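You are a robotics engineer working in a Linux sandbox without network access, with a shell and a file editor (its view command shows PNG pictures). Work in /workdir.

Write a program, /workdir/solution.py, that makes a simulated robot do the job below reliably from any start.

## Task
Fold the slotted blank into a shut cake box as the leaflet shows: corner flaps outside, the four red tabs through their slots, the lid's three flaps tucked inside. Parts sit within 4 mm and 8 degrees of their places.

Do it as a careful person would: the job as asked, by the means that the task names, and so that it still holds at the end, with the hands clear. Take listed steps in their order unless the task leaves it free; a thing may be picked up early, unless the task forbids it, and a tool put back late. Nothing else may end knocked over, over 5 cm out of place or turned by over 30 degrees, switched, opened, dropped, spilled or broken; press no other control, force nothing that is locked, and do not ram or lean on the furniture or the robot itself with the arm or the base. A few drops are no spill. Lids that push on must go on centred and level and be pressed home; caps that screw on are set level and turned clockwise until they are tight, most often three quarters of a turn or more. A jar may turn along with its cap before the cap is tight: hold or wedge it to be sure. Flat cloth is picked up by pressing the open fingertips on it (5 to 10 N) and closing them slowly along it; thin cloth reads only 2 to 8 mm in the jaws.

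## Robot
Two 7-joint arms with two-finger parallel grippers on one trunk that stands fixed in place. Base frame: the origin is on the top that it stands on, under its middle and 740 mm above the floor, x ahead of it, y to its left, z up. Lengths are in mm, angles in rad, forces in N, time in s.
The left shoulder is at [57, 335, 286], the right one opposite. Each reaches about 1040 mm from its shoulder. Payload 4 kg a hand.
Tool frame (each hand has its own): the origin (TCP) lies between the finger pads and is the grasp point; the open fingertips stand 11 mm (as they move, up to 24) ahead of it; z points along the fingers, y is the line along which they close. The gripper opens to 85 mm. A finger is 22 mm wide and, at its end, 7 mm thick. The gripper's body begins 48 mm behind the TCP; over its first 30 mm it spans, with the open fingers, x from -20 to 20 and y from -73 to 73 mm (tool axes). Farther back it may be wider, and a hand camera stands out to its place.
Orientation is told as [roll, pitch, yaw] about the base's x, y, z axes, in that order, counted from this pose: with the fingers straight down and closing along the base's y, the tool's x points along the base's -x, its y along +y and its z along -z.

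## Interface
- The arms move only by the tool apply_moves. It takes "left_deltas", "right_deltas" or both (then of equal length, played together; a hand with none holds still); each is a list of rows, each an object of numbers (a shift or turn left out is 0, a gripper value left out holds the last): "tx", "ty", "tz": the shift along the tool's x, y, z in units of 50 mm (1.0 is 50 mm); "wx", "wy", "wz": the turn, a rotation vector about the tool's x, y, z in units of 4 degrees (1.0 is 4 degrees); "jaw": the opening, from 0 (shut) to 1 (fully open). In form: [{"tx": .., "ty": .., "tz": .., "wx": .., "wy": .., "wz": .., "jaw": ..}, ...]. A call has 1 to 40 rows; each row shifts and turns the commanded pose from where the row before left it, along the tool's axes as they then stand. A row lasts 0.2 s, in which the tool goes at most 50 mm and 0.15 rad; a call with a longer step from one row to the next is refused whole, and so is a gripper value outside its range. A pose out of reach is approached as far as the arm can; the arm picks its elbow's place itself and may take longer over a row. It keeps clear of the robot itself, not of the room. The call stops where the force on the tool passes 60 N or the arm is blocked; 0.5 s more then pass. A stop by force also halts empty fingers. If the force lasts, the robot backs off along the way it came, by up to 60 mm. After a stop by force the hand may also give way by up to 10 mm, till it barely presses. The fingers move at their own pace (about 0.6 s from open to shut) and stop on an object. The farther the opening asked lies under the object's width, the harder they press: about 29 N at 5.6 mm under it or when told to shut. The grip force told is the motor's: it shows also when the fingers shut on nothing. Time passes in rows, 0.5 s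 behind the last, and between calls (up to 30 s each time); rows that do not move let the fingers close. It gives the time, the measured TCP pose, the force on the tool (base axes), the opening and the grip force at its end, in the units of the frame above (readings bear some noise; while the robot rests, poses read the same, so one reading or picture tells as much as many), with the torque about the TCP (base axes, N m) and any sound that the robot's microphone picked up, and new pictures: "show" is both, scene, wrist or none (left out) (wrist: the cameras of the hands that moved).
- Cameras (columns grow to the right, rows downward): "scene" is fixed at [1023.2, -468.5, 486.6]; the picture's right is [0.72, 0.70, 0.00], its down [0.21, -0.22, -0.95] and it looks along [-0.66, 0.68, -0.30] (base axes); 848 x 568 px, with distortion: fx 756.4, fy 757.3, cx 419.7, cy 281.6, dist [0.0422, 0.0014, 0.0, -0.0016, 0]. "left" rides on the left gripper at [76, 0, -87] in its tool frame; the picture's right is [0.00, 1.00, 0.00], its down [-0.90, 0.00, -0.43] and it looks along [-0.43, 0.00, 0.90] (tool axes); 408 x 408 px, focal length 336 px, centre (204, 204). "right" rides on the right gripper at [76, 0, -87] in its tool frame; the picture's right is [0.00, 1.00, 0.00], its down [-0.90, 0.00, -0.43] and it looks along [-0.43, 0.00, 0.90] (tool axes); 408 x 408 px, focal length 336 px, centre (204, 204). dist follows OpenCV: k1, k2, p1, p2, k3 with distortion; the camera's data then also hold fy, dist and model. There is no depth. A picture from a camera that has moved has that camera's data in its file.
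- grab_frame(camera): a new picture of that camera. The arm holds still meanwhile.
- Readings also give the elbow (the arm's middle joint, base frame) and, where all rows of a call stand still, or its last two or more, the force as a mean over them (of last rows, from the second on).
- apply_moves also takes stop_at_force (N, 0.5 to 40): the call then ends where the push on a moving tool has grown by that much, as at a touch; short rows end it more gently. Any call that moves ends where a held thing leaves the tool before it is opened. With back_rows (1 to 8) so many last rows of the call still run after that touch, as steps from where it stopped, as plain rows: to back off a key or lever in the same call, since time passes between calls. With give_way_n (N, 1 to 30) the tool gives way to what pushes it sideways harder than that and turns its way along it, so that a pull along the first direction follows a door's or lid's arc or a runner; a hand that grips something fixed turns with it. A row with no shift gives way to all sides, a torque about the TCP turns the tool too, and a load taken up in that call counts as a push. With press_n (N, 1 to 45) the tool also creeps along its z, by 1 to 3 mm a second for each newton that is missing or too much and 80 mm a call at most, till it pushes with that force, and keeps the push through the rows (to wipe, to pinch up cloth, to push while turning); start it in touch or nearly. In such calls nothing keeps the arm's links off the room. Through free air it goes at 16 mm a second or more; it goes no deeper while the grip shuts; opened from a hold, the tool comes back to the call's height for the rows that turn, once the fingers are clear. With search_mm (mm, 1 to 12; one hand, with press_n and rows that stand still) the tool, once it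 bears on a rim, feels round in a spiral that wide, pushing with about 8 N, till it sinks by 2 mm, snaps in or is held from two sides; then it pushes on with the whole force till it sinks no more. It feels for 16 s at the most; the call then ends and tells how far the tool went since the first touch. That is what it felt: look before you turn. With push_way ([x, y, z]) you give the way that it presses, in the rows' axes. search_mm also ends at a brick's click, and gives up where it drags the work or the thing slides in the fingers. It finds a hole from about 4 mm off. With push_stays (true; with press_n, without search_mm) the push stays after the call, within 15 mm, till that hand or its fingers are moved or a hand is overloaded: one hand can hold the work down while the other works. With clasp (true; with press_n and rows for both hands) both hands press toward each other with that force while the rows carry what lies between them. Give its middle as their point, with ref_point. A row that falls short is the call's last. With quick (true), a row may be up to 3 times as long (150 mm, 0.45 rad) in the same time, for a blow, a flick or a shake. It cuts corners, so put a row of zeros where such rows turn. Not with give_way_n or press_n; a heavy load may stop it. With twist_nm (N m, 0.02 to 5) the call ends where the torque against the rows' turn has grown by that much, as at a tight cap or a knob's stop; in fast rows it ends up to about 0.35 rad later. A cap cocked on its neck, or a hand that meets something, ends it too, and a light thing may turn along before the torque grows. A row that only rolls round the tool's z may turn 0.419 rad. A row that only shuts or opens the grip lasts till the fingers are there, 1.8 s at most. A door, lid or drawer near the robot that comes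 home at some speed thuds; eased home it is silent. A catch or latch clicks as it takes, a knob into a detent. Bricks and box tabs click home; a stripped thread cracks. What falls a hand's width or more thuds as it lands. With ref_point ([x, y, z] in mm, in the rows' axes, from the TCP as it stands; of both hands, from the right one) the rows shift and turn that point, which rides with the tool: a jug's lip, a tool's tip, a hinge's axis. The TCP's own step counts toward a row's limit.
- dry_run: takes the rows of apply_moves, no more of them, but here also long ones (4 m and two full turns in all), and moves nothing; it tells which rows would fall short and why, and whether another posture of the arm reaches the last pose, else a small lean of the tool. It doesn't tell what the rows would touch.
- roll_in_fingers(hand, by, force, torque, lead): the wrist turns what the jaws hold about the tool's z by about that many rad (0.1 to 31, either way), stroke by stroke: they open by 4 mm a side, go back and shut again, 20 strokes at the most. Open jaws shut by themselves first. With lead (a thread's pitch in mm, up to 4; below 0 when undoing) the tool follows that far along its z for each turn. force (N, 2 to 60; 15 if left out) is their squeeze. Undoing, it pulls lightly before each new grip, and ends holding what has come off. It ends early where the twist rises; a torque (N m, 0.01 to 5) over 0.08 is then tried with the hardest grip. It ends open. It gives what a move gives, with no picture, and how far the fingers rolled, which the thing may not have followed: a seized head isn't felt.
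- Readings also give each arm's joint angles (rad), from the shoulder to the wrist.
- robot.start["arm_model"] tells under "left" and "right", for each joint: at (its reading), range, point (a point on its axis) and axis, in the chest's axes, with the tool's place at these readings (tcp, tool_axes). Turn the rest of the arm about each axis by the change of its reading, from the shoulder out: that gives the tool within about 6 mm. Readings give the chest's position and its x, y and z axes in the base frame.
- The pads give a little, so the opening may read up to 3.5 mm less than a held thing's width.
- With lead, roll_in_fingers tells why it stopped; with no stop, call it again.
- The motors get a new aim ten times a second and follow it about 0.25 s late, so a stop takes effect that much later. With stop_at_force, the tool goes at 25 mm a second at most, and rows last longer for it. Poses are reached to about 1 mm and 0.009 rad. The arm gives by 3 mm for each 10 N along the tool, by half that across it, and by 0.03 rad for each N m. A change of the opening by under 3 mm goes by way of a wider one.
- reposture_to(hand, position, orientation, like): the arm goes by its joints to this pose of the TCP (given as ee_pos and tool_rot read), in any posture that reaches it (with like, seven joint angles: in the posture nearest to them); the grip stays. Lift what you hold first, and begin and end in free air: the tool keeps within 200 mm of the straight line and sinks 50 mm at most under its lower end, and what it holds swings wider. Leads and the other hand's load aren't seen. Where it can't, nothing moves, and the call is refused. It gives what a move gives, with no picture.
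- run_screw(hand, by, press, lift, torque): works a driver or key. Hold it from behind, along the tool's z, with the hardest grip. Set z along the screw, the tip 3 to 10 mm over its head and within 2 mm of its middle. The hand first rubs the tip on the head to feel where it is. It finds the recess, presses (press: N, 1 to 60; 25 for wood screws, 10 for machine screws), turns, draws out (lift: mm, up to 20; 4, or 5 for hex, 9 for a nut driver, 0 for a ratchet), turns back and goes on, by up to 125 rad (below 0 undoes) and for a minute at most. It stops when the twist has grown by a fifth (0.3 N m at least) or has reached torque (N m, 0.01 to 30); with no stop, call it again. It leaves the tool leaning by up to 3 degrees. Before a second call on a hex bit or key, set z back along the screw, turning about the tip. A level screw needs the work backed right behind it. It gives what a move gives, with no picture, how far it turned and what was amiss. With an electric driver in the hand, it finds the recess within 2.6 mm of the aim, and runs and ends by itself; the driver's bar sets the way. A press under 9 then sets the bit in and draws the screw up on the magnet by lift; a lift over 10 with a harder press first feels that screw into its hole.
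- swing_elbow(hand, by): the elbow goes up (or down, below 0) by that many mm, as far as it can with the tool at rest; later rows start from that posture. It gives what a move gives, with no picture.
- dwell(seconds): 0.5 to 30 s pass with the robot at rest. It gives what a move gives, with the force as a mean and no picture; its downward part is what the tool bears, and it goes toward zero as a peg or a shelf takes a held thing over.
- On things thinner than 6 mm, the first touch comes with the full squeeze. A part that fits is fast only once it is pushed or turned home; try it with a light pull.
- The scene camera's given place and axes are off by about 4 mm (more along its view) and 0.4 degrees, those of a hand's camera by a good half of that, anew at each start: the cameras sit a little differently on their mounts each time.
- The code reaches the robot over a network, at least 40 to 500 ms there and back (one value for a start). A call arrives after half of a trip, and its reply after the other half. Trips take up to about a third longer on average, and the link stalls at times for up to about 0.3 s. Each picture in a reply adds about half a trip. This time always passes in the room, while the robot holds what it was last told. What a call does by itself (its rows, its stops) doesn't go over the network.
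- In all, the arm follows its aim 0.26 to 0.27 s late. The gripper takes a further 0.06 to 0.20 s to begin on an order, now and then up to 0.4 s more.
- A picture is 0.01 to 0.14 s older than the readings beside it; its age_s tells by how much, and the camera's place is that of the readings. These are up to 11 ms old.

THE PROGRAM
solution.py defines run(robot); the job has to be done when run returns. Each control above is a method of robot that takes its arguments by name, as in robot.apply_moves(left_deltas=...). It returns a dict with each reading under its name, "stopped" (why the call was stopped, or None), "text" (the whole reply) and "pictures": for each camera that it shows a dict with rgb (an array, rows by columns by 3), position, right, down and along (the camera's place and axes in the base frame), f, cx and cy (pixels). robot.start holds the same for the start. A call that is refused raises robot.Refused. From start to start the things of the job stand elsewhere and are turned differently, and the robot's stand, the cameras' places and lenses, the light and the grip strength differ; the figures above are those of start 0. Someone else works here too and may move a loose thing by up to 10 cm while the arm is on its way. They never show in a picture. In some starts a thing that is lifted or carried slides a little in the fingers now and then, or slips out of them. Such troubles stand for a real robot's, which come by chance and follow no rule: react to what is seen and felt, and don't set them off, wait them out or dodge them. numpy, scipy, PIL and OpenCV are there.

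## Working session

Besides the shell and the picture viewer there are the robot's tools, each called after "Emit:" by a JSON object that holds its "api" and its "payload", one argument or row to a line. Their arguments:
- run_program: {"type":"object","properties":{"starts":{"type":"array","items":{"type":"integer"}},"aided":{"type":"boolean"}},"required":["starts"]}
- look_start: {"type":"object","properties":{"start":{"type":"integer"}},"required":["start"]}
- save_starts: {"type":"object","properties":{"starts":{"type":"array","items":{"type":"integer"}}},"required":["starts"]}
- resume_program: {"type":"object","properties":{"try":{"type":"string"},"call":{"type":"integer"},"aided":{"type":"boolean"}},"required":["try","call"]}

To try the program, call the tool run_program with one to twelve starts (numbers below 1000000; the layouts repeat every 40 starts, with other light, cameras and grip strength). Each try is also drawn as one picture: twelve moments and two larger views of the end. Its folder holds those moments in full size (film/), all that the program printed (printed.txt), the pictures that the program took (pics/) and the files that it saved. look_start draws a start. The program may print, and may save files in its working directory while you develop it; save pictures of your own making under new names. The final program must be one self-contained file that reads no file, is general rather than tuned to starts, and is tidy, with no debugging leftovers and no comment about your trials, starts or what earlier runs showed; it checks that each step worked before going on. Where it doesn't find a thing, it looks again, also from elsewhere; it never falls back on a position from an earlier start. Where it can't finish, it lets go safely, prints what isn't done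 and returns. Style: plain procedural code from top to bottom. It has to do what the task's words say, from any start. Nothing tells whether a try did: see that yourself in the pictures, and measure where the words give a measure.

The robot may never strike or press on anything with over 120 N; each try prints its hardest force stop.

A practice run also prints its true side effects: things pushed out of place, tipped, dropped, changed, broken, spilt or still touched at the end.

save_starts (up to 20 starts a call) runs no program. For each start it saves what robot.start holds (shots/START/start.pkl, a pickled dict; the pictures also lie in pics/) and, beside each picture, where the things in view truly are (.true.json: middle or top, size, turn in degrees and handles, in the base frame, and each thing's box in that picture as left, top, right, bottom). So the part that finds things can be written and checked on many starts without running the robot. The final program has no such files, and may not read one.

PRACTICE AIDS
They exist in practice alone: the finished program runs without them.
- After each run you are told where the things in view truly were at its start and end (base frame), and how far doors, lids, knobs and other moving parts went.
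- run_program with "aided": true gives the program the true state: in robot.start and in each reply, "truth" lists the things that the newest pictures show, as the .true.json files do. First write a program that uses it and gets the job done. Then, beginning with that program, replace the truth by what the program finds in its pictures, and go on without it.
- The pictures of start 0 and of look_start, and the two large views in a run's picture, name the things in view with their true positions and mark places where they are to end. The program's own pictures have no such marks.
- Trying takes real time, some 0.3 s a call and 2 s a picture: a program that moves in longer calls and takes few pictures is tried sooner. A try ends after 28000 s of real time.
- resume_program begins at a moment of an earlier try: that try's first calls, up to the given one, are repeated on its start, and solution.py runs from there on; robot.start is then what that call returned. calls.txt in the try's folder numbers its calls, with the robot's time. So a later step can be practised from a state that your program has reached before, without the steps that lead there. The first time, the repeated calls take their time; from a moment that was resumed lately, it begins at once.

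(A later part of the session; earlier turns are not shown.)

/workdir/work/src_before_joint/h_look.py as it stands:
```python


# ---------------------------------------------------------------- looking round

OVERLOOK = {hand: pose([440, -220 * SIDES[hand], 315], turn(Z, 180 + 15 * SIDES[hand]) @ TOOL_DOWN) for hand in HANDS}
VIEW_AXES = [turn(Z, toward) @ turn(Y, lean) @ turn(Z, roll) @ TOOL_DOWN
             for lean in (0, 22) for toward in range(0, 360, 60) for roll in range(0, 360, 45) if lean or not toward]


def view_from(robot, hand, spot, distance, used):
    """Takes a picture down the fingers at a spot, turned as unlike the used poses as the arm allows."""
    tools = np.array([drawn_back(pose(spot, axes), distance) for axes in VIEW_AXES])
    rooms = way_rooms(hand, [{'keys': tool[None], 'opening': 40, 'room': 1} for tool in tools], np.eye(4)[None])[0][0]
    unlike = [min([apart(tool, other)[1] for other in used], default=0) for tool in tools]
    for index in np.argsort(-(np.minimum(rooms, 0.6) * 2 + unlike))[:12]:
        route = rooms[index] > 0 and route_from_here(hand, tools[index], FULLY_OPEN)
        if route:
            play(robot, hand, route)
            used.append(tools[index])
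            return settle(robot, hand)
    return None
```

```bash
cd /workdir/src; cat h_eye.py h_card.py
```

```text
# ---------------------------------------------------------------- pictures

# Colours as log(red / green), log(blue / green), counted from those of the table's top.
PALETTE = {'table': (0, 0), 'white': (0.05, 0.02), 'floor': (0.10, -0.11), 'card': (0.20, -0.30), 'mast': (0, 0.16)}
NOTHING, TAN, GREEN, RED, PRINTED, CUT = range(6)
CAMERAS = ('scene', *HANDS)
CAMERA_MOUNT = pose([75.7, 0, -86.9], np.array([[0, -0.9027, -0.4303], [1, 0, 0], [0, -0.4303, 0.9027]]))
LENS = {camera: {'tints': np.zeros((200, 200), 'f4'), 'error': np.zeros(6)} for camera in CAMERAS}


def step_up(values, middle, width):
    return np.clip(0.5 + (values - middle) / width, 0, 1)


def tints_of(rgb, blur):
    logs = np.log(cv2.GaussianBlur(rgb, (0, 0), blur) + 4)
    return logs[..., ::2] - logs[..., 1:2]


def colour_cast(view):
    """The table's colour in a view's camera: the shift that best lays the palette over all that it has seen.
    A hand's camera goes by the spots where the scene camera sees the bare table."""
    usable = ((view['fingers'] | view['arms']) == 0) & (view['rgb'].max(-1) > 35) & (view['rgb'].max(-1) < 250)
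    tints, lens = tints_of(view['rgb'], 1.6), LENS[view['camera']]
    if view['camera'] in HANDS:
        pixels, depths = project(view, ROOM['bare'])
        tints, usable = sample(tints, pixels), (sample(usable.astype('f4'), pixels) > 0.9) & (depths > 50)
    lens['tints'] += np.histogram2d(*tints[usable].T, bins=200, range=[(-1, 1)] * 2)[0]
    shares = cv2.GaussianBlur(lens['tints'] + 5 * LENS['scene']['tints'] / LENS['scene']['tints'].sum(), (0, 0), 1) ** 0.4
    match = sum(np.roll(shares, np.rint(-100 * np.array(tint)).astype(int), (0, 1)) * (1 + (name == 'table'))
                for name, tint in PALETTE.items())
    return np.array(np.unravel_index(np.argmax(match), match.shape), 'f4') / 100 - 0.995


def camera_pose(view):
    error = LENS[view['camera']]['error']
    return view['pose'] @ pose(error[:3], Rotation.from_rotvec(error[3:], degrees=True).as_matrix())


def project(view, points):
    """The pixels of some points, and how far ahead of the camera they lie."""
    camera = camera_pose(view)
    local = (points - camera[:3, 3]) @ camera[:3, :3]
    return view['f'] * local[..., :2] / np.maximum(local[..., 2:], 1) + view['centre'], local[..., 2]


def sample(image, pixels):
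    """An image's values at an array of pixels; 0 outside of it."""
    flat = pixels.reshape(-1, 2).astype('f4').clip(-9, 9999)
    rows = np.pad(flat, ((0, 512 - len(flat) % 512), (0, 0))).reshape(-1, 512, 2)
    values = cv2.remap(image, rows, None, cv2.INTER_LINEAR)
    return values.reshape(-1, *image.shape[2:])[:len(flat)].reshape(*pixels.shape[:-1], *image.shape[2:])


def finger_mask(view, hand):
    """The pixels that a hand's fingers and their links cover."""
    mask, half, tip = np.zeros(view['rgb'].shape[:2], 'u1'), ARM[hand]['gap'] / 2, fingertips_ahead(ARM[hand]['gap'])
    finger = [(11.5, half - 1, tip + 0.5), (11.5, half + 8, tip + 0.5), (13, half + 14, tip - 9), (13, half + 16, tip - 46),
              (11.5, half - 1, tip - 46)]
    links = [(20, half, tip - 44), (20, half + 20, tip - 44), (20, 74, tip - 80), (20, 0, tip - 84)]
    for part, side in itertools.product((finger, links), (1, -1)):
        corners = [(face * x, side * y, z) for x, y, z in part for face in (1, -1)]
        pixels, depths = project(view, moved(ARM[hand]['measured'], corners))
        if depths.min() > 10:
            cv2.fillConvexPoly(mask, cv2.convexHull(np.rint(pixels).astype('i4')), 1)
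    return mask


def ball_mask(view, centres, radii):
    mask = np.zeros(view['rgb'].shape[:2], 'u1')
    for pixel, depth, radius in zip(*project(view, centres), radii):
        if depth > radius + 5:
            stretch = np.sqrt(1 + ((pixel - view['centre']) ** 2).sum() / view['f'] ** 2)
            size = stretch * view['f'] * radius / np.sqrt(depth ** 2 - radius ** 2)
            if stretch < 2.5:
                cv2.circle(mask, pixel.astype(int).tolist(), int(size), 1, -1)
    return mask


def take_view(picture, camera):
    """A picture without its distortion, with the camera's data and with what the robot hides of it."""
    rgb, f, centre = np.ascontiguousarray(picture['rgb']), picture['f'], np.array([picture['cx'], picture['cy']])
    if picture.get('dist') is not None:
        lens = [np.array([[f, 0, centre[0]], [0, fy, centre[1]], [0, 0, 1]]) for fy in (picture['fy'], f)]
        rgb = cv2.undistort(rgb, lens[0], np.array(picture['dist'], float), None, lens[1])
    view = {'camera': camera, 'f': f, 'centre': centre - 0.5, 'rgb': rgb.astype('f4'),
            'pose': pose(picture['position'], np.column_stack([picture[name] for name in ('right', 'down', 'along')]))}
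    if camera in HANDS:
        view['pose'][:3, 3] = (ARM[camera]['measured'] @ CAMERA_MOUNT)[:3, 3]
    view['fingers'] = finger_mask(view, 'left') | finger_mask(view, 'right')
    for name, margin in (('arms', 5), ('solid', -12)):
        view[name] = np.max([ball_mask(view, standing_balls(hand)[FINGER_BALLS - 2:], RADII[FINGER_BALLS - 2:] + margin)
                             for hand in HANDS if hand != camera], 0)
    view['solid'] |= ball_mask(view, BASE_BALLS, np.full(len(BASE_BALLS), 46))
    return view


def develop(view):
    """Adds how much each pixel looks like card, like the table or like the floor, and whether it is in plain sight."""
    cast = colour_cast(view)
    soft, (warm, blue) = tints_of(view['rgb'], 1.6) - cast, np.moveaxis(tints_of(view['rgb'], 0.7) - cast, -1, 0)
    free = 1 - view['fingers']
    red, green = free * step_up(warm, 0.55, 0.3), free * step_up(-warm, 0.3, 0.3)
    tan = free * step_up(1.55 * warm - 2.3 * blue, 0.67, 0.3) * (1 - red) * (1 - green)
    lit = free * (1 - view['solid']) * (view['rgb'][..., 1] > 30 + 35 * view['arms']) * (LENS[view['camera']]['tints'].sum() > 90)
    for name, reach in (('table', 0.024), ('floor', 0.035)):
        view[name] = lit * step_up(-np.linalg.norm(soft - np.float32(PALETTE[name]), axis=-1), -reach, 0.012)
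    screened = ball_mask(view, ROOM['screens'], np.full(len(ROOM['screens']), 1.8 * CELL))
    hidden, view['maybe cloth'] = view['fingers'] | view['arms'] | screened, green * screened
    view['looks'] = np.dstack([1 - tan - green - red, tan, green, red])
    view['open'] = np.maximum.reduce([1 - hidden, view['table'], view['floor'], 1 - view['looks'][..., NOTHING]])
    if view['camera'] == 'scene':
        pixels, depths = project(view, GRID[:, :, 0])
        ROOM['bare'] = GRID[:, :, 0][ndimage.binary_erosion((sample(view['table'], pixels) > 0.9) & (depths > 50))]
    return view


# ---------------------------------------------------------------- seeing the card

NAMES = list(PANELS)
CREASES = NAMES[1:]
LOCKING = ['front wall', 'back wall'] + [name for name in CREASES if 'corner' in name]
ALIKE = [{TAN, PRINTED}, {GREEN, PRINTED}, {TAN, CUT}, {PRINTED, CUT}]
DISTINCT = np.array([[a != b and {a, b} not in ALIKE for a in range(CUT + 1)] for b in range(CUT + 1)])
HALF_THICK = 0.8
CANVAS_LOW, CANVAS_SIZE, CANVAS_SCALE = np.array([-75, -65]), np.array([780, 760]), 4
MIDDLES = np.array([DOTS[name].mean(0) for name in NAMES], 'f4')


def paint(name):
    """A panel's looks on its inner face, on its outer face and on its cut edge."""
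    faces = np.zeros((3, *CANVAS_SIZE[::-1]), 'u1')
    outline = np.array(PANELS[name][4])
    holes = [[(y, 8.7), (y + 7.7, 8.7), (y + 7.7, 30.3), (y, 30.3)] for y in (-32.9, 25.2) if name in ('left wall', 'right wall')]
    holes += [[(9 * np.cos(a), 66.2 - 7 * np.sin(a)) for a in np.linspace(0, np.pi, 9)]] * (name == 'front wall')
    for face, look in zip(faces, (TAN, {'base': TAN, 'lid': PRINTED, 'back wall': PRINTED}.get(name, GREEN), CUT)):
        for polygon, value in [(outline, look)] + [(hole, NOTHING) for hole in holes]:
            cv2.fillPoly(face, [np.rint((np.array(polygon) - CANVAS_LOW) * CANVAS_SCALE).astype('i4')], value)
    if name.endswith('tab'):
        faces[:2, ndimage.binary_erosion(faces[2], iterations=CANVAS_SCALE) & np.roll(faces[2] > 0, 11, 0)] = RED
    return faces


def rim(name):
    """Points on a panel's outline, the outline's direction there, and the number of each point's side."""
    corners, rows = np.pad(np.array(PANELS[name][4], float), ((0, 0), (0, 1))), []
    for side, (a, b) in enumerate(zip(corners, np.roll(corners, -1, 0))):
        count = int(np.linalg.norm(b - a) / 4) + 1
        rows += [(*(a + (b - a) * share), *unit(b - a), side) for share in (np.arange(count) + 0.5) / count]
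    return np.array(rows)


def rides_on(name, crease):
    return name == crease or name != 'base' and rides_on(PANELS[name][0], crease)


FACES = np.array([paint(name) for name in NAMES])
RIM = np.vstack([np.pad(rim(name), ((0, 0), (0, 1)), constant_values=index) for index, name in enumerate(NAMES)])
RIM_PANEL = RIM[:, 7].astype(int)
RIM_SIDE = 10 * RIM_PANEL + RIM[:, 6].astype(int)
RIDES = np.array([[rides_on(name, crease) for crease in CREASES] for name in NAMES], int)


def frames_at(place, shape):
    return on_table(place) @ np.array(list(panel_frames(shape).values()))


def cast(view, pixels, frames, panels=np.arange(len(NAMES)), dark_inside=False):
    """What these pixels should show of some panels, and how far ahead of the camera it lies."""
    local = (np.linalg.inv(frames[panels]) @ camera_pose(view)).astype('f4')
    rays = np.pad((pixels.reshape(-1, 2) - view['centre']) / view['f'], ((0, 0), (0, 1)), constant_values=1).astype('f4')
    looks, depths = np.zeros(len(rays), 'u1'), np.full(len(rays), np.inf, 'f4')
    for panel, camera in zip(panels, local):
        eye, ways = camera[:3, 3], rays @ camera[:3, :3].T
        outer = int(eye[2] < 0)
        near, far = ((HALF_THICK * sign * (1 - 2 * outer) - eye[2]) / (ways[:, 2] + 1e-9) for sign in (1, -1))
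        closest = ways @ (MIDDLES[panel] - eye) / (ways ** 2).sum(1)
        for face, depth in ((2 if dark_inside and not outer else outer, near), (2, np.minimum(np.maximum(closest, near), far))):
            spots = (eye[:2] + depth[:, None] * ways[:, :2] - CANVAS_LOW) * CANVAS_SCALE + 0.5
            hits = np.flatnonzero((depth > 0) & (depth < depths) & (spots > 0).all(1) & (spots < CANVAS_SIZE).all(1))
            shown = FACES[panel, face, spots[hits, 1].astype(int), spots[hits, 0].astype(int)]
            hits = hits[shown > 0]
            looks[hits], depths[hits] = shown[shown > 0], depth[hits]
    return looks.reshape(pixels.shape[:-1]), depths.reshape(pixels.shape[:-1])


def likeness(view, pixels, plain=1.0):
    """How well some pixels fit each look. Those that show neither card, table nor floor fit no card by so much."""
    looks = sample(view['looks'], pixels)
    if plain < 1:
        looks[..., NOTHING] = np.maximum(sample(view['table'], pixels) + sample(view['floor'], pixels),
                                         plain * looks[..., NOTHING] * sample(view['open'], pixels))
    either = looks[..., TAN, None] + looks[..., GREEN, None]
    return np.concatenate([looks, either, np.maximum(either, plain)], -1)


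def picked(scores, looks):
    return np.take_along_axis(scores, looks[..., None].astype(int), -1)[..., 0]


def lid_lies_flat(shape):
    return shape['tipped'] == shape['back wall']


def with_crease(shape, crease, angle):
    """A shape with one crease turned. Only the tabs can keep some creases near the square, and then they
    are square. While the lid lies on the table, the back crease tips the tray."""
    angle = 90 if crease in LOCKING and angle > 81 else 0 if crease == 'back wall' and angle < 10 else min(max(angle, -2), 128)
    return {**shape, crease: angle, **({'tipped': angle} if crease == 'back wall' and lid_lies_flat(shape) else {})}


def riders(crease):
    """The way in which each panel goes round with a crease: 1, 0 or -1."""
    return RIDES[:, CREASES.index(crease)] - 1 * (crease == 'back wall' and lid_lies_flat(BOX['shape']))


def is_fixed(crease):
    """Whether a tab or the table holds a crease at the angle believed."""
    shape = BOX['shape']
    return (crease in LOCKING and shape[crease] == 90 or crease == 'lid' and lid_lies_flat(shape)
            or crease == 'back wall' and shape[crease] == 0)


def is_locked(crease):
    """Whether a crease is that of a wall which was seen standing, with both of its corner flaps home."""
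    return crease not in DOUBT['unseen'] and sum(BOX['shape'][name] == 90 for name in LOCKING if rides_on(name, crease)) == 3


# What is believed, as one vector with a covariance: the place, the creases, and each camera's error.
FIRST_CAMERA = 3 + len(CREASES)
FIRST_DOUBT = np.r_[8, 8, 4, [1.5] * len(CREASES), [4, 4, 7, 0.4, 0.4, 0.4], [2.5, 2.5, 2.5, 0.25, 0.25, 0.25] * 2]
DRIFT = np.r_[0.2, 0.2, 0.1, [0.4] * len(CREASES), [0.1, 0.1, 0.1, 0.01, 0.01, 0.01] * 3]
DOUBT = {'covariance': np.diag(FIRST_DOUBT ** 2), 'unseen': {}}
ANGLES = np.arange(0.0, 130, 3)


def belief():
    return np.r_[BOX['place'], [BOX['shape'][name] for name in CREASES], *[LENS[camera]['error'] for camera in CAMERAS]]


def believe(vector):
    BOX['place'] = vector[:3].copy()
    for crease, angle in zip(CREASES, vector[3:FIRST_CAMERA].tolist()):
        if not is_fixed(crease):
            BOX['shape'] = with_crease(BOX['shape'], crease, angle)
    for camera, error in zip(CAMERAS, vector[FIRST_CAMERA:].reshape(-1, 6)):
        LENS[camera]['error'] = error.copy()


def doubt(mm=0.0, creases=()):
    """Widens the doubt about the place, and marks creases as having to be seen anew."""
    extra = np.r_[mm, mm, mm / 2, [8 if name in creases else min(mm, 2) for name in CREASES], [0] * 18]
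    DOUBT['covariance'] = DOUBT['covariance'] + np.diag(extra ** 2)
    DOUBT['unseen'].update({name: np.zeros(len(ANGLES)) for name in CREASES if name in creases})


def too_small(view):
    return [name for name in CREASES if name.endswith('tab') and view['camera'] == 'scene']


def visible_edges(view, skipped=()):
    """Points on the card's edges that a view should show: their pixels and normals, the looks expected across
    them, how the belief moves them, and their weights."""
    frames, camera = frames_at(BOX['place'], BOX['shape']), camera_pose(view)
    points = moved(frames[RIM_PANEL], RIM[:, None, :3])[:, 0]
    pixels, depths = project(view, points)
    along = project(view, moved(frames[RIM_PANEL], RIM[:, None, :3] + RIM[:, None, 3:6])[:, 0])[0] - pixels
    normals = unit(along[:, ::-1] * [1, -1])
    shown = (depths > 40) & (sample(view['open'], pixels[:, None] + np.array([[-5], [0], [5]]) * normals[:, None]).min(1) > 0.5)
    shown &= np.linalg.norm(along, axis=1) * depths / view['f'] > 0.2
    shown &= ~np.any([riders(name)[RIM_PANEL] for name in (*skipped, *too_small(view))], 0)
    shown[shown] = cast(view, pixels[shown], frames)[1] > depths[shown] - 5
    expected = np.zeros((len(points), 15), 'u1')
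    across = pixels[shown, None] + np.linspace(-3.5, 3.5, 15)[:, None] * normals[shown, None]
    expected[shown] = cast(view, across, frames, dark_inside=BOX['shape']['lid'] > 75)[0]
    shown &= DISTINCT[expected[:, :, None], expected[:, None]].mean((1, 2)) > 0.25
    points, pixels, depths, normals, expected = (array[shown] for array in (points, pixels, depths, normals, expected))
    local = (points - camera[:3, 3]) @ camera[:3, :3]
    pull = np.c_[normals, -(normals * local[:, :2]).sum(1) / depths] * (view['f'] / depths)[:, None]
    push, jacobian = pull @ camera[:3, :3].T, np.zeros((len(points), len(FIRST_DOUBT)))
    jacobian[:, :3] = np.c_[push[:, :2], np.radians(np.cross(points - [*BOX['place'][:2], 0], push)[:, 2])]
    for index, (crease, frame) in enumerate(zip(CREASES, frames[1:]), 3):
        turning = np.cross(points - frame[:3, 3], push) @ np.cross(frame[:3, 1], frame[:3, 2])
        jacobian[:, index] = np.radians(turning) * riders(crease)[RIM_PANEL[shown]] * (not is_fixed(crease))
    first = FIRST_CAMERA + 6 * CAMERAS.index(view['camera'])
    jacobian[:, first:first + 6] = np.c_[-pull, np.radians(np.cross(pull, local))]
    sharing = np.bincount(RIM_SIDE[shown])[RIM_SIDE[shown]]
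    return pixels, normals, expected, jacobian, 1 / (0.5 ** 2 + sharing * (0.3 ** 2 + (0.35 * view['f'] / depths) ** 2))


def match_profiles(view, pixels, normals, expected, reach):
    """Slides the looks expected across some edges along their normals. Colours tell which edge it is; as
    they bleed into shadows, the contrast then tells just where it lies. Returns offsets, and which were found."""
    steps = np.arange(-2 * reach - 6, 2 * reach + 7) / 2
    lines = pixels[:, None] + np.arange(-2 * reach - 13, 2 * reach + 14)[:, None] / 2 * normals[:, None]
    scores = likeness(view, lines)
    match = np.mean([picked(scores[:, k:k + len(steps)], expected[:, k, None]) for k in range(15)], 0)
    rough = np.argmax(match - 0.12 * np.abs(steps) / reach, 1)
    colours = np.lib.stride_tricks.sliding_window_view(sample(view['rgb'], lines), 15, 1)
    parts = (expected[..., None] == np.arange(CUT + 1)).astype('f4')
    parts = (parts - parts.mean(1, keepdims=True)) / np.sqrt(parts.sum(1, keepdims=True) + 0.5)
    contrast = np.sqrt(((colours @ parts[:, None]) ** 2).sum((2, 3)))
    near = (np.abs(steps - steps[rough, None]) <= 3) & (match > match.max(1, keepdims=True) - 0.35)
    best = np.argmax(contrast * near, 1).clip(1, len(steps) - 2)
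    before, peak, after = contrast[np.arange(len(best))[:, None], best[:, None] + [-1, 0, 1]].T
    offsets = steps[best] + 0.25 * ((after - before) / np.maximum(2 * peak - before - after, 1e-3)).clip(-2, 2)
    return offsets, (match.max(1) > 0.72) & (peak >= np.maximum(before, after)) & (peak > 8) & (np.abs(offsets) < reach)


def fit_edges(view, prior, reaches, skipped=()):
    """Moves the belief to suit a view's edges. Returns the new covariance, and which edge points then fit."""
    trust = np.linalg.inv(DOUBT['covariance'])
    for reach in reaches:
        *profiles, jacobian, weights = visible_edges(view, skipped)
        offsets, found = match_profiles(view, *profiles, reach)
        change, start = np.zeros(len(prior)), belief()
        for scale in np.geomspace(reach, 1 + reach / 8, 6):
            firm = weights * found / (1 + ((offsets - jacobian @ change) / scale) ** 2) ** 2
            sureness = trust + jacobian.T * firm @ jacobian
            change = np.linalg.solve(sureness, jacobian.T @ (firm * offsets) + trust @ (prior - start))
        believe(start + change)
    return np.linalg.inv(sureness), found & (np.abs(offsets - jacobian @ change) < 1.8)


def pixels_round(view, points, most):
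    """A grid over the part of a view that some points take up, and the area that each grid point stands for."""
    pixels, depths = project(view, points)
    size = np.array(view['open'].shape[::-1]) - 1
    low, high = (pixels.min(0) - 3).clip(0, size), (pixels.max(0) + 3).clip(0, size)
    step = max(1.0, np.sqrt(np.prod(high - low) / most))
    grid = np.moveaxis(np.mgrid[low[0]:high[0]:step, low[1]:high[1]:step], 0, -1).reshape(-1, 2)
    return grid[:len(grid) * (depths.min() > 20)], step ** 2


def scan_crease(view, crease):
    """For each angle of a crease, how many of a view's pixels would show what they do."""
    moving = np.flatnonzero(riders(crease))
    sweep = [frames_at(BOX['place'], with_crease(BOX['shape'], crease, angle)) for angle in ANGLES]
    reached = np.vstack([moved(frames[panel], DOTS[NAMES[panel]][::2]) for frames in sweep[::4] for panel in moving])
    pixels, area = pixels_round(view, reached, 3000)
    scores = likeness(view, pixels, 0.4 * (view['camera'] in HANDS))
    scores[:, NOTHING] = np.maximum(scores[:, NOTHING], sample(view['maybe cloth'], pixels))
    others, behind = cast(view, pixels, sweep[0], np.flatnonzero(riders(crease) == 0))
    drawn = [cast(view, pixels, frames, moving) for frames in sweep]
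    return area * np.array([picked(scores, np.where(depths < behind, looks, others)).sum() for looks, depths in drawn])


def scan_creases(view):
    """Turns each crease to the angle that the pictures speak for. Returns those that were turned."""
    turned = []
    for crease in CREASES:
        if crease == 'lid' and is_fixed(crease) or is_locked(crease) or crease in too_small(view):
            continue
        scores, off = scan_crease(view, crease), angles_off(crease)
        if crease in DOUBT['unseen']:
            scores = DOUBT['unseen'][crease] = DOUBT['unseen'][crease] + scores
        slack = 4 + 250 / DOTS[crease][:, 1].max()
        needed = 30 + 0.05 * np.ptp(scores) if crease in DOUBT['unseen'] else 80 + 270 * (view['camera'] in HANDS) + 0.25 * np.ptp(scores)
        if scores.max() - scores[off <= slack].max() > needed:
            best = ANGLES[np.argmax(scores - 0.002 * np.ptp(scores) * off)]
            note('      scan', view['camera'], crease, '%.0f -> %.0f' % (BOX['shape'][crease], best), 'gain %.0f of %.0f' % (scores.max() - scores[off <= slack].max(), np.ptp(scores)))
            BOX['shape'] = with_crease(BOX['shape'], crease, float(best))
            doubt(0, [crease])
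            DOUBT['unseen'][crease] = scores
            turned.append(crease)
    return turned


def angles_off(crease):
    """How far from the belief each of the scanned angles would put a crease."""
    return np.abs([with_crease(BOX['shape'], crease, angle)[crease] - BOX['shape'][crease] for angle in ANGLES])


def crease_is_plain(crease):
    """Whether the pictures rule out every far angle of a crease and pin its edges down."""
    scores, length = DOUBT['unseen'][crease], DOTS[crease][:, 1].max()
    off, index = angles_off(crease), 3 + CREASES.index(crease)
    spread = np.sqrt(DOUBT['covariance'][index, index]) * (not is_fixed(crease))
    return scores[off < 5].max() - scores[off > 12 + 300 / length].max() > 30 and spread < 0.6 + 50 / length


def agreement(view):
    """How many pixels in the card's outline show what they should, and how many something else for sure."""
    pixels, area = pixels_round(view, moved(on_table(BOX['place']), card_dots(BOX['shape'])[::3]), 6000)
    looks, scores = cast(view, pixels, frames_at(BOX['place'], BOX['shape']))[0], likeness(view, pixels, 0)
    agree = picked(scores, looks)[looks > 0].sum()
    return area * agree, area * (scores[looks > 0, :PRINTED].sum() - agree)


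def observe(view, scan):
    """Takes a view into the belief, unless it gainsays it. Returns whether it did."""
    prior, before = belief(), (dict(BOX['shape']), dict(DOUBT['unseen']))
    DOUBT['covariance'] = DOUBT['covariance'] + np.diag(DRIFT ** 2)
    fit_edges(view, prior, (18, 8), DOUBT['unseen'])
    for crease in scan_creases(view) if scan else ():
        prior[3 + CREASES.index(crease)] = BOX['shape'][crease]
    covariance, fitting = fit_edges(view, prior, (10, 5, 3))
    agree, clash = agreement(view)
    note_fit(view, fitting, agree, clash)
    if clash > 0.1 * agree + 150 or fitting.sum() < 0.4 * len(fitting) - 12:
        believe(prior)
        BOX['shape'], DOUBT['unseen'] = before
        return False
    DOUBT['covariance'] = covariance
    DOUBT['unseen'] = {crease: scores for crease, scores in DOUBT['unseen'].items() if not crease_is_plain(crease)}
    return True
```

```bash
cd /workdir/src; cat h_room.py h_look.py i_run.py
```

```text
# ---------------------------------------------------------------- seeing the room
#
# The table stands in a corner, with a wall along its back and one at its right end.
# A shelf with a bracket at each end hangs on the wall at its back.

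TABLE_HALF = np.array([625, 400])
SHELF_HEIGHT, SHELF_DEPTH = 738, 340
THINGS_HEIGHT = 280


def in_walls(local, margin=0):
    """Whether points in the table's frame lie in the walls, the shelf or its brackets."""
    x, ahead, under = local[..., 0] + margin, TABLE_HALF[1] - local[..., 1] - margin, SHELF_HEIGHT - local[..., 2] - margin
    return ((ahead < 0) | (x > TABLE_HALF[0]) | (ahead < SHELF_DEPTH) & (under < 0)
            | (np.abs(local[..., 0]) > TABLE_HALF[0] - 50) & (ahead + under < 220))


def find_table(views):
    """The pose of the table's top: x along it, y toward its back."""
    plane = 8.0 * (np.moveaxis(np.mgrid[:321, :321][::-1], 0, -1) - 160)
    top, beside, colours = np.zeros(plane.shape[:2], 'f4'), np.zeros(plane.shape[:2], 'f4'), np.zeros((*plane.shape[:2], 4))
    for view in views:
        pixels, depths = project(view, np.pad(plane, ((0, 0), (0, 0), (0, 1))))
        pixels[depths < 50] = -9
        table, floor, seen, looks = (sample(view[name], pixels) for name in ('table', 'floor', 'open', 'looks'))
        top = np.maximum(top, ndimage.grey_opening(table, 4))
        beside = np.maximum(beside, np.maximum(floor, 0.05 * seen * looks[..., NOTHING]))
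        colours += looks
    votes = np.dstack([top - beside * (1 - top), top - (20 * beside).clip(0, 1) * (1 - top)])
    feet, best = np.array([[0, 0], SHOULDER['left'][:2], SHOULDER['right'][:2]]), (-np.inf, None)
    for yaw in range(180):
        turned = cv2.warpAffine(votes, cv2.getRotationMatrix2D((160, 160), yaw, 1), (321, 321))
        inner, exact, outer = (cv2.boxFilter(turned, -1, ((TABLE_HALF // 4 | 1) + rim).tolist(), normalize=False,
                                             borderType=cv2.BORDER_CONSTANT) for rim in (-6, 0, 6))
        scores = exact[..., 0] + (2 * exact - inner - outer)[..., 1]
        for foot in feet @ turn(Z, yaw)[:2, :2]:
            scores[(np.abs(plane - foot) > TABLE_HALF - 20).any(-1)] = -np.inf
        if scores.max() > best[0]:
            best = scores.max(), on_table([0, 0, yaw]) @ pose([*plane.reshape(-1, 2)[np.argmax(scores)], 0])
    local = (plane - best[1][:2, 3]) @ best[1][:2, :2]
    on_top = (np.abs(local) < TABLE_HALF).all(-1)
    # The green things stand farther back than the blank.
    ahead, behind = (np.average(local[..., 1], weights=on_top * colours[..., look] + 1e-9) for look in (TAN, GREEN))
    return best[1] @ on_table([0, 0, 180 * (ahead > behind)])


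def large_parts(region, size):
    labels = ndimage.label(region)[0]
    return region & (np.bincount(labels.ravel()) > size)[labels]


def clear_pixels(view, with_blank):
    """The pixels that look all the way to the table, the floor or the blank, with the narrow shadows between them."""
    clear = view['table'] + view['floor'] > 0.5
    if with_blank:
        pixels = np.moveaxis(np.indices(clear.shape, 'f4')[::-1], 0, -1)
        clear |= (cast(view, pixels, frames_at(BOX['place'], BOX['shape']))[0] > 0) & (view['looks'][..., NOTHING] < 0.5)
    bright = view['rgb'][..., 1] > np.percentile(view['rgb'][..., 1][clear], 60) if clear.any() else True
    clear = large_parts(ndimage.binary_opening(clear, iterations=2), 2500)
    narrow = ndimage.binary_closing(clear, iterations=4) | ndimage.binary_closing(clear, iterations=12) & ~bright
    return ndimage.binary_erosion(clear | narrow & (view['fingers'] == 0), iterations=3).astype('f4')


def map_room(views, with_blank, hands):
    """Finds the table, and counts as filled what stands on it and no view sees through, unless the robot is there.
    What several views have in sight may also overhang."""
    ROOM['screens'] = thinned(GRID[np.abs(gap_to_stand(GRID)) < 6], 2 * CELL)
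    views = [develop(view) for view in views]
    local = moved(np.linalg.inv(find_table(views)).astype('f4'), GRID)
    table = (np.abs(local[:, :, 0, :2]) < TABLE_HALF - 10).all(-1)
    things = table[..., None] & (GRID[..., 2] < THINGS_HEIGHT)
    cells = GRID[things]
    filled, seen = np.ones(len(cells), bool), np.zeros(len(cells))
    for view in views:
        pixels, depths = project(view, cells)
        filled &= (sample(clear_pixels(view, any(view is other for other in with_blank)), pixels) < 0.9) | (depths < 30)
        seen += (sample(view['open'], pixels) > 0.9) & (depths > 30)
    filled &= (gap_to_stand(cells) > 110) | (seen > 1) & (gap_to_stand(cells) > 25)
    for centre in hands:
        filled &= (np.linalg.norm(cells[:, :2] - centre[:2], axis=1) > 75) | (cells[:, 2] < centre[2] - 30)
    if with_blank:
        filled &= cKDTree(moved(on_table(BOX['place']), card_dots(BOX['shape']))).query(cells, distance_upper_bound=30)[0] > 14
    watched = np.zeros_like(things)
    watched[things] = seen > 1
    things[things] = filled
    for level in range(1, GRID_SIZE[2]):
        under = things[..., level - 1]
        things[..., level] &= under | watched[..., level] & ndimage.binary_dilation(under)
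    things = large_parts(things, 60)
    note_room(local, things, views)
    set_room(in_walls(local), things, table)
    set_parking()


# ---------------------------------------------------------------- looking for the blank, and at it

VIEW_AXES = [turn(Z, toward) @ turn(Y, lean) @ turn(Z, roll) @ TOOL_DOWN
             for lean in (0, 22) for toward in range(0, 360, 60) for roll in range(0, 360, 45) if lean or not toward]
SURVEY_SPOTS = ((230, 150), (60, 190), (420, 130))
FACE_SPOTS = np.argwhere(FACES[:, 2, 8::44, 8::44])


def place_match(view, place, shifts):
    """How much of the card's visible surface fits a view, with the blank shifted from a place by each of some shifts."""
    frames, eye = frames_at(place, BOX['shape'])[FACE_SPOTS[:, 0]], camera_pose(view)[:3, 3]
    spots = np.pad(CANVAS_LOW + (8 + 44 * FACE_SPOTS[:, :0:-1]) / CANVAS_SCALE, ((0, 0), (0, 1)))
    points = moved(frames, spots[:, None])[:, 0]
    pixels, depths = project(view, points)
    looks, nearest = cast(view, pixels, frames_at(place, BOX['shape']))
    shown = (nearest > depths - 4) & (looks > 0) & (depths > 60)
    weights = np.abs((unit(points - eye) * frames[:, :3, 2]).sum(1))[shown]
    scores = likeness(view, project(view, points[shown] + shifts[:, None])[0], 0.15)
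    return (2 * picked(scores, looks[None, shown]) - scores[..., :PRINTED].sum(-1)) @ weights


def likely_places(views, near, reach, step, yaws, count):
    """The places on a grid that fit the views best, each turned well away from the others."""
    shifts = np.array(list(itertools.product(*[np.arange(-reach, reach + 1, step)] * 2, [0])), 'f4')
    scores = np.array([sum(place_match(view, [*near[:2], yaw], shifts) for view in views) for yaw in yaws])
    places = []
    for _ in range(count):
        yaw, shift = np.unravel_index(np.argmax(scores), scores.shape)
        places.append(np.array([*near[:2] + shifts[shift, :2], yaws[yaw]]))
        scores[np.abs(wrap(yaws - yaws[yaw])) < 30] = -np.inf
    return places


def tannest_spot(views):
    spots = GRID[:, :, 0]
    tan = sum(sample(view['looks'], project(view, spots)[0])[..., TAN] for view in views).clip(0, 1) * (ROOM['table'][..., 0] > 0)
    return spots[np.unravel_index(np.argmax(ndimage.gaussian_filter(tan, 8)), tan.shape)]


def find_blank(views, guesses):
    """Searches the views for the blank, in the shapes and near the places guessed. Returns whether it was found."""
    errors, covariance, found = np.concatenate([LENS[camera]['error'] for camera in CAMERAS]), DOUBT['covariance'].copy(), []
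    covariance[:3], covariance[:, :3] = 0, 0
    covariance[:3, :3] = np.diag(FIRST_DOUBT[:3] ** 2)
    for near, shape in guesses:
        BOX['shape'] = dict(shape)
        for place in likely_places(views, near, 156, 13, np.arange(0.0, 360, 8), 3):
            BOX['shape'], DOUBT['covariance'] = dict(shape), covariance
            BOX['place'] = likely_places(views, place, 20, 4, place[2] + np.arange(-8, 9, 2), 1)[0]
            believe(np.r_[belief()[:FIRST_CAMERA], errors])
            start, score = (BOX['place'], dict(shape)), 0
            for view in views:
                DOUBT['covariance'], fitting = fit_edges(view, belief(), (14, 7, 3), DOUBT['unseen'])
                score += fitting.sum() - 0.4 * (~fitting).sum()
            note('      candidate', BOX['place'].round(), shape['tipped'], round(score))
            found.append((score, *start))
            believe(np.r_[belief()[:FIRST_CAMERA], errors])
    score, BOX['place'], BOX['shape'] = max(found, key=lambda candidate: candidate[0])
    DOUBT['covariance'] = covariance
    return score > 40 and sum(observe(view, True) for view in views) > len(views) / 2


def scene_view(robot):
    return develop(take_view(robot.grab_frame(camera='scene')['pictures']['scene'], 'scene'))


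def hand_view(robot, hand):
    return develop(take_view(settle(robot, hand), hand))


def view_poses(hand, spot, distance):
    """The tool poses that an arm can take to look down its fingers at a spot, and the room that it has there."""
    tools = np.array([drawn_back(pose(spot, axes), distance) for axes in VIEW_AXES])
    rooms = tool_rooms(hand, tools, hand)
    if BOX['place'] is not None:
        dots = moved(on_table(BOX['place']), card_dots(BOX['shape'])[::3])
        rooms = np.minimum(rooms, (gap_to_dots(tools, FULLY_OPEN, dots) - 20) / 20)
    return tools[rooms > 0.2], rooms[rooms > 0.2].clip(0, 0.7)


def unlike(tools, used):
    return np.array([min([apart(tool, other)[1] for other in used], default=0) for tool in tools])


def view_from(robot, hand, spot, distance, used):
    """A view of a spot, turned as unlike the used poses as the arm allows; None if it is out of reach."""
    tools, rooms = view_poses(hand, spot, distance)
    for tool in tools[np.argsort(-2 * rooms - unlike(tools, used).clip(0, 2))[:3]]:
        if try_travel(robot, hand, tool, FULLY_OPEN):
            used.append(tool)
            return hand_view(robot, hand)
    return None


def look_round(robot, spots, distance):
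    """Views of some spots by whichever hands can get there, and the scene camera's with both hands parked."""
    views = []
    for hand in HANDS:
        used = [ARM[hand]['parking']]
        views += [hand_view(robot, hand)] + [view_from(robot, hand, spot, distance, used) for spot in spots[hand]]
        park(robot, hand)
    return [scene_view(robot)] + [view for view in views if view]


def survey(robot, views, guesses):
    """Looks round the table, finds the blank and maps the room."""
    hands = [ARM[hand]['measured'][:3, 3] for hand in HANDS]
    for shift in (0, 60, -50):
        park_both(robot)
        fresh = look_round(robot, {hand: [np.array([x + shift, -SIDES[hand] * (y + shift), 0]) for x, y in SURVEY_SPOTS]
                                   for hand in HANDS}, 335)
        views, fresh = views + fresh, [develop(view) for view in fresh]
        best = sorted(fresh, key=lambda view: -(view['camera'] == 'scene') - view['looks'][..., TAN].mean())[:4]
        found = find_blank(best, guesses + [(tannest_spot(fresh), BOX['shape'])])
        map_room(views, fresh if found else [], hands)
        if found:
            return park_both(robot)
    raise RuntimeError('the blank was not found')


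def calibrate(robot, hand):
    """Looks at the blank from several sides, which tells how the hand's camera sits on its mount."""
    used = LENS[hand].setdefault('sides', [])
    for distance in (260, 140, 260, 140)[len(used):]:
        view = view_from(robot, hand, moved(on_table(BOX['place']), [[0, 30, 0]])[0], distance, used)
        if view and not observe(view, False):
            raise RuntimeError('the blank is not where it was')
    park(robot, hand)


def aim(robot, hand):
    """Finds the blank anew from just above it."""
    place = BOX['place']
    doubt(2)
    if not observe(hand_view(robot, hand), False) or np.abs(BOX['place'] - place).max() > 10:
        raise RuntimeError('the blank is not where it was')


def inspect(robot, hand):
    doubt(1.5)
    observe(hand_view(robot, hand), True)


def look_closer(robot, crease, used):
    """Takes the view that promises to tell most about a crease. Returns whether it suits the belief."""
    index, best = 3 + CREASES.index(crease), (np.inf, None, None)
    spot = moved(frames_at(BOX['place'], BOX['shape'])[index - 2], [MIDDLES[index - 2]])[0]
    if crease == 'back wall' and lid_lies_flat(BOX['shape']):
        spot, index = np.array([*BOX['place'][:2], 60]), 3 + CREASES.index('front wall')
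    for hand in HANDS:
        tools, rooms = view_poses(hand, spot, 130)
        for tool, room, novel in list(zip(tools, rooms, unlike(tools, used)))[::len(tools) // 20 + 1]:
            view = {'camera': hand, 'pose': tool @ CAMERA_MOUNT, 'f': 336, 'centre': 204, 'open': np.ones((330, 408), 'f4')}
            jacobian, weights = visible_edges(view)[3:]
            variance = np.linalg.inv(np.diag(1 / FIRST_DOUBT ** 2 / 9) + jacobian.T * weights @ jacobian)[index, index]
            best = min(best, (np.log(variance) - min(novel, 1.2) - room, hand, tool), key=lambda choice: choice[0])
    _, hand, tool = best
    used += [tool] * bool(hand)
    if not hand or not try_travel(robot, hand, tool, FULLY_OPEN):
        return True
    doubt(0.5)
    suits = observe(hand_view(robot, hand), True)
    park(robot, hand)
    return suits


def take_stock(robot, guesses):
    """With the hands parked, finds the blank again and looks at every crease that is still in doubt."""
    doubt(1)
    guesses, view = [(BOX['place'], BOX['shape'])] + guesses, scene_view(robot)
    if not observe(view, True):
        if not find_blank([view] + [hand_view(robot, hand) for hand in HANDS], guesses):
            BOX['place'], BOX['shape'] = guesses[0]
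            survey(robot, [], guesses)
    used, misfits = [], 0
    while DOUBT['unseen'] and len(used) < 6:
        crease = min(DOUBT['unseen'], key=CREASES.index)
        for _ in range(2):
            if crease in DOUBT['unseen']:
                misfits += not look_closer(robot, crease, used)
        DOUBT['unseen'].pop(crease, None)
        if misfits > 1:
            return survey(robot, [], guesses)
    DOUBT['unseen'].clear()


# ---------------------------------------------------------------- doing the work

TAB_HOLDS_S = 950
WORK = {'tries': {}, 'shunned': [], 'snags': 0}


def press(robot, hand, push, idle):
    """Goes on, a little at a time, until the fingertips push with about this force. Returns whether they do."""
    arm, way = ARM[hand], unit(push)
    for _ in range(5):
        missing = (push + arm['force'] - idle) @ way
        if missing < 0.2 * np.linalg.norm(push):
            return True
        deeper = pose(min(4 if way[2] < -0.9 else 1.5, missing / 2.5) * way)
        arm['ground'] = deeper @ arm['ground']
        play(robot, hand, [(deeper @ arm['tool'], arm['opening'], 2.0)])
    return False


def begin(robot, hand, way):
    """Takes a hand from its parking place to the card, aims by its camera, and follows a way."""
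    arm = ARM[hand]
    travel(robot, hand, *placed(way['path'], on_table(BOX['place']))[0][:2])
    aim(robot, hand)
    arm.update(ground=on_table(BOX['place']), way=way, since=BOX['time'])
    idle = arm['force']
    play(robot, hand, placed(way['path'][1:], arm['ground']))
    if way['press'] is not None and not press(robot, hand, arm['ground'][:3, :3] @ way['press'], idle) and way['press'][2]:
        raise RuntimeError(f'the {hand} hand found nothing to press on')
    note('  way', hand, *way.get('name', ''), 'F', ((arm['force'] - idle) @ arm['ground'][:3, :3]).round())


def leave(robot, hand):
    arm = ARM[hand]
    play(robot, hand, placed(arm['way']['leave'], arm['ground']))
    arm['way'] = None


def expect(changes):
    """Takes it that some creases were turned as planned, until the pictures tell, and doubts the tabs on them."""
    BOX['shape'] = {**BOX['shape'], **changes}
    tabs = [name.replace('corner flap', 'tab') for name, angle in changes.items() if 'corner' in name and angle < 80]
    doubt(1.5, [*changes, *tabs])


def carry_out(robot, job, plan):
    """Does a job with one hand holding and the other working, and looks at what came of it."""
    worker, holder, before = plan['worker'], OTHER[plan['worker']], (BOX['place'], BOX['shape'])
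    if plan['steady']:
        begin(robot, worker, plan['steady'])
    begin(robot, holder, plan['hold'])
    if 'tipped' in job['changes']:
        expect({name: job['after'][name] for name in ('tipped', 'back wall')})
        BOX['place'] = place_of(on_table(BOX['place']) @ on_table(job['shift']))
        doubt(3)
    if plan['steady']:
        leave(robot, worker)
        park(robot, worker)
    if plan['work']:
        begin(robot, worker, plan['work'])
        expect(job['changes'])
        BOX['pushed home'].update({name: BOX['time'] for name in job['changes'] if 'corner' in name and plan['work']['press'] is not None})
        if 'holder leaves first' in job:
            leave(robot, holder)
        leave(robot, worker)
        inspect(robot, worker)
        park(robot, worker)
    if ARM[holder]['way']:
        leave(robot, holder)
    inspect(robot, holder)
    park(robot, holder)
    take_stock(robot, [before] * ('tipped' in job['changes']))


def relocate(robot, stages, shunned):
    """Moves the blank to where both hands can do the coming work."""
    for hand, way, track in plan_carry(BOX['shape'], BOX['place'], stages, shunned):
        note('carry', hand, 'pinch' if way['turns'] else 'drag', track[0].round(), '->', track[-1].round())
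        before, error = (BOX['place'], BOX['shape']), BOX['place'] - track[0]
        error[2] = wrap(error[2])
        if np.abs(error).max() > 15:
            return
        track = track + error * np.linspace([1, 1, 1], [0, 0, not way['turns']], len(track))
        way = carrying(way, track)
        begin(robot, hand, way)
        BOX['place'] = track[-1]
        doubt(6)
        play(robot, hand, placed(way['carry'], ARM[hand]['ground']), **({} if way['turns'] else {'press_n': DRAG_PUSH}))
        leave(robot, hand)
        inspect(robot, hand)
        park(robot, hand)
        take_stock(robot, [before])


def let_go(robot):
    """Takes both hands off the card, straight back along their fingers, and parks them."""
    for hand in sorted(HANDS, key=lambda hand: -ARM[hand]['since']):
        arm = ARM[hand]
        if arm['way']:
            opening, arm['way'] = arm['way']['opening'], None
            play(robot, hand, [(arm['tool'], opening, SLOW)] * 2 + [(drawn_back(arm['tool'], 90), opening, STEADY)])
    park_both(robot)


def coming_stages(jobs):
    """These jobs, and the jobs of the next two steps as they will be by then."""
    stages, shape = [jobs], dict(BOX['shape'])
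    for _ in range(2):
        for job in stages[-1]:
            shape.update(job['changes'])
        make, parts = next_step(shape)
        if parts:
            stages.append([make(dict(shape), part) for part in parts])
    return stages


def advance(robot, make, parts, failed):
    """Does the easiest of these parts. Moves the blank instead if none is easy, or if the work keeps snagging here."""
    jobs, shunned = [make(dict(BOX['shape']), part) for part in parts], WORK['shunned']
    plans = [plan_job(job, BOX['place'], 0.1 * min(3, failed + WORK['snags'])) for job in jobs]
    scores = [plan['score'] if plan else 0 for plan in plans]
    best = int(np.argmax(scores))
    if scores[best] <= (0 if shunned else 0.6) or WORK['snags'] % 3 == 2 or failed in (2, 4) and not shunned:
        shunned.append(BOX['place'])
        return relocate(robot, coming_stages(jobs), shunned)
    for hand in HANDS:
        calibrate(robot, hand)
    note(make.__name__, parts[best], plans[best]['worker'], '%.2f' % scores[best])
    carry_out(robot, jobs[best], plans[best])
    WORK['tries'][make, parts[best]] = WORK['tries'].get((make, parts[best]), 0) + 1
    shunned.clear()


def tired_flaps():
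    """A tab creeps back out of its slot, so a flap is pushed home again if that was long ago."""
    if WORK['snags'] or BOX['shape']['lid'] > 20:
        return []
    return [flap for flap, time in BOX['pushed home'].items() if BOX['time'] - time > TAB_HOLDS_S]


def fold_box(robot):
    """Works through the leaflet, each time from the first step that the pictures show as not done."""
    while True:
        checkpoint(robot)
        make, parts = next_step(BOX['shape'], tired_flaps())
        failed = max([WORK['tries'].get((make, part), 0) for part in parts], default=0)
        if not parts or failed > 6 or len(WORK['shunned']) > 7:
            return
        advance(robot, make, parts, failed)
        WORK['snags'] = 0


def wake_up(robot):
    """Maps the room from the first pictures, lifts the hands over what stands on the table and looks round."""
    take_readings(robot.start)
    for hand in HANDS:
        ARM[hand].update(tool=ARM[hand]['measured'], opening=FULLY_OPEN, way=None, since=0)
    views = [take_view(robot.start['pictures'][camera], camera) for camera in CAMERAS]
    map_room(views, [], [ARM[hand]['tool'][:3, 3] for hand in HANDS])
    for hand in HANDS:
        arm = ARM[hand]
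        room = trace(hand, arm['joints'], arm['tool'], [(arm['tool'], FULLY_OPEN, FAST)], room='fixed')[0]
        for rise in np.arange(320 - arm['tool'][2, 3], 10, -20):
            path = [(pose(rise * Z) @ arm['tool'], FULLY_OPEN, FAST)]
            if trace(hand, arm['joints'], arm['tool'], path, room='fixed')[0] >= min(room, 0.1):
                play(robot, hand, path)
                break
    survey(robot, views, [])


def recover(robot):
    """Lets go after a snag and finds out how things stand."""
    let_go(robot)
    if BOX['place'] is None:
        return survey(robot, [], [])
    doubt(4)
    take_stock(robot, [])
    if ROOM['in doubt']:
        survey(robot, [], [(BOX['place'], BOX['shape'])])


def run(robot):
    for prepare in [wake_up] + 12 * [recover]:
        try:
            prepare(robot)
            fold_box(robot)
            break
        except Exception as snag:
            note('TROUBLE', snag)
            note_error(snag)
            print('Snag:', snag)
            WORK['snags'] += 1
    else:
        for _ in range(3):
            with contextlib.suppress(RuntimeError, robot.Refused):
                let_go(robot)
    undone = [name for name in CREASES if BOX['shape'][name] < (85 if name == 'lid' else 60)]
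    print(f'Not done. Still to be folded: {", ".join(undone)}.' if undone else 'The box is folded and shut.')
```

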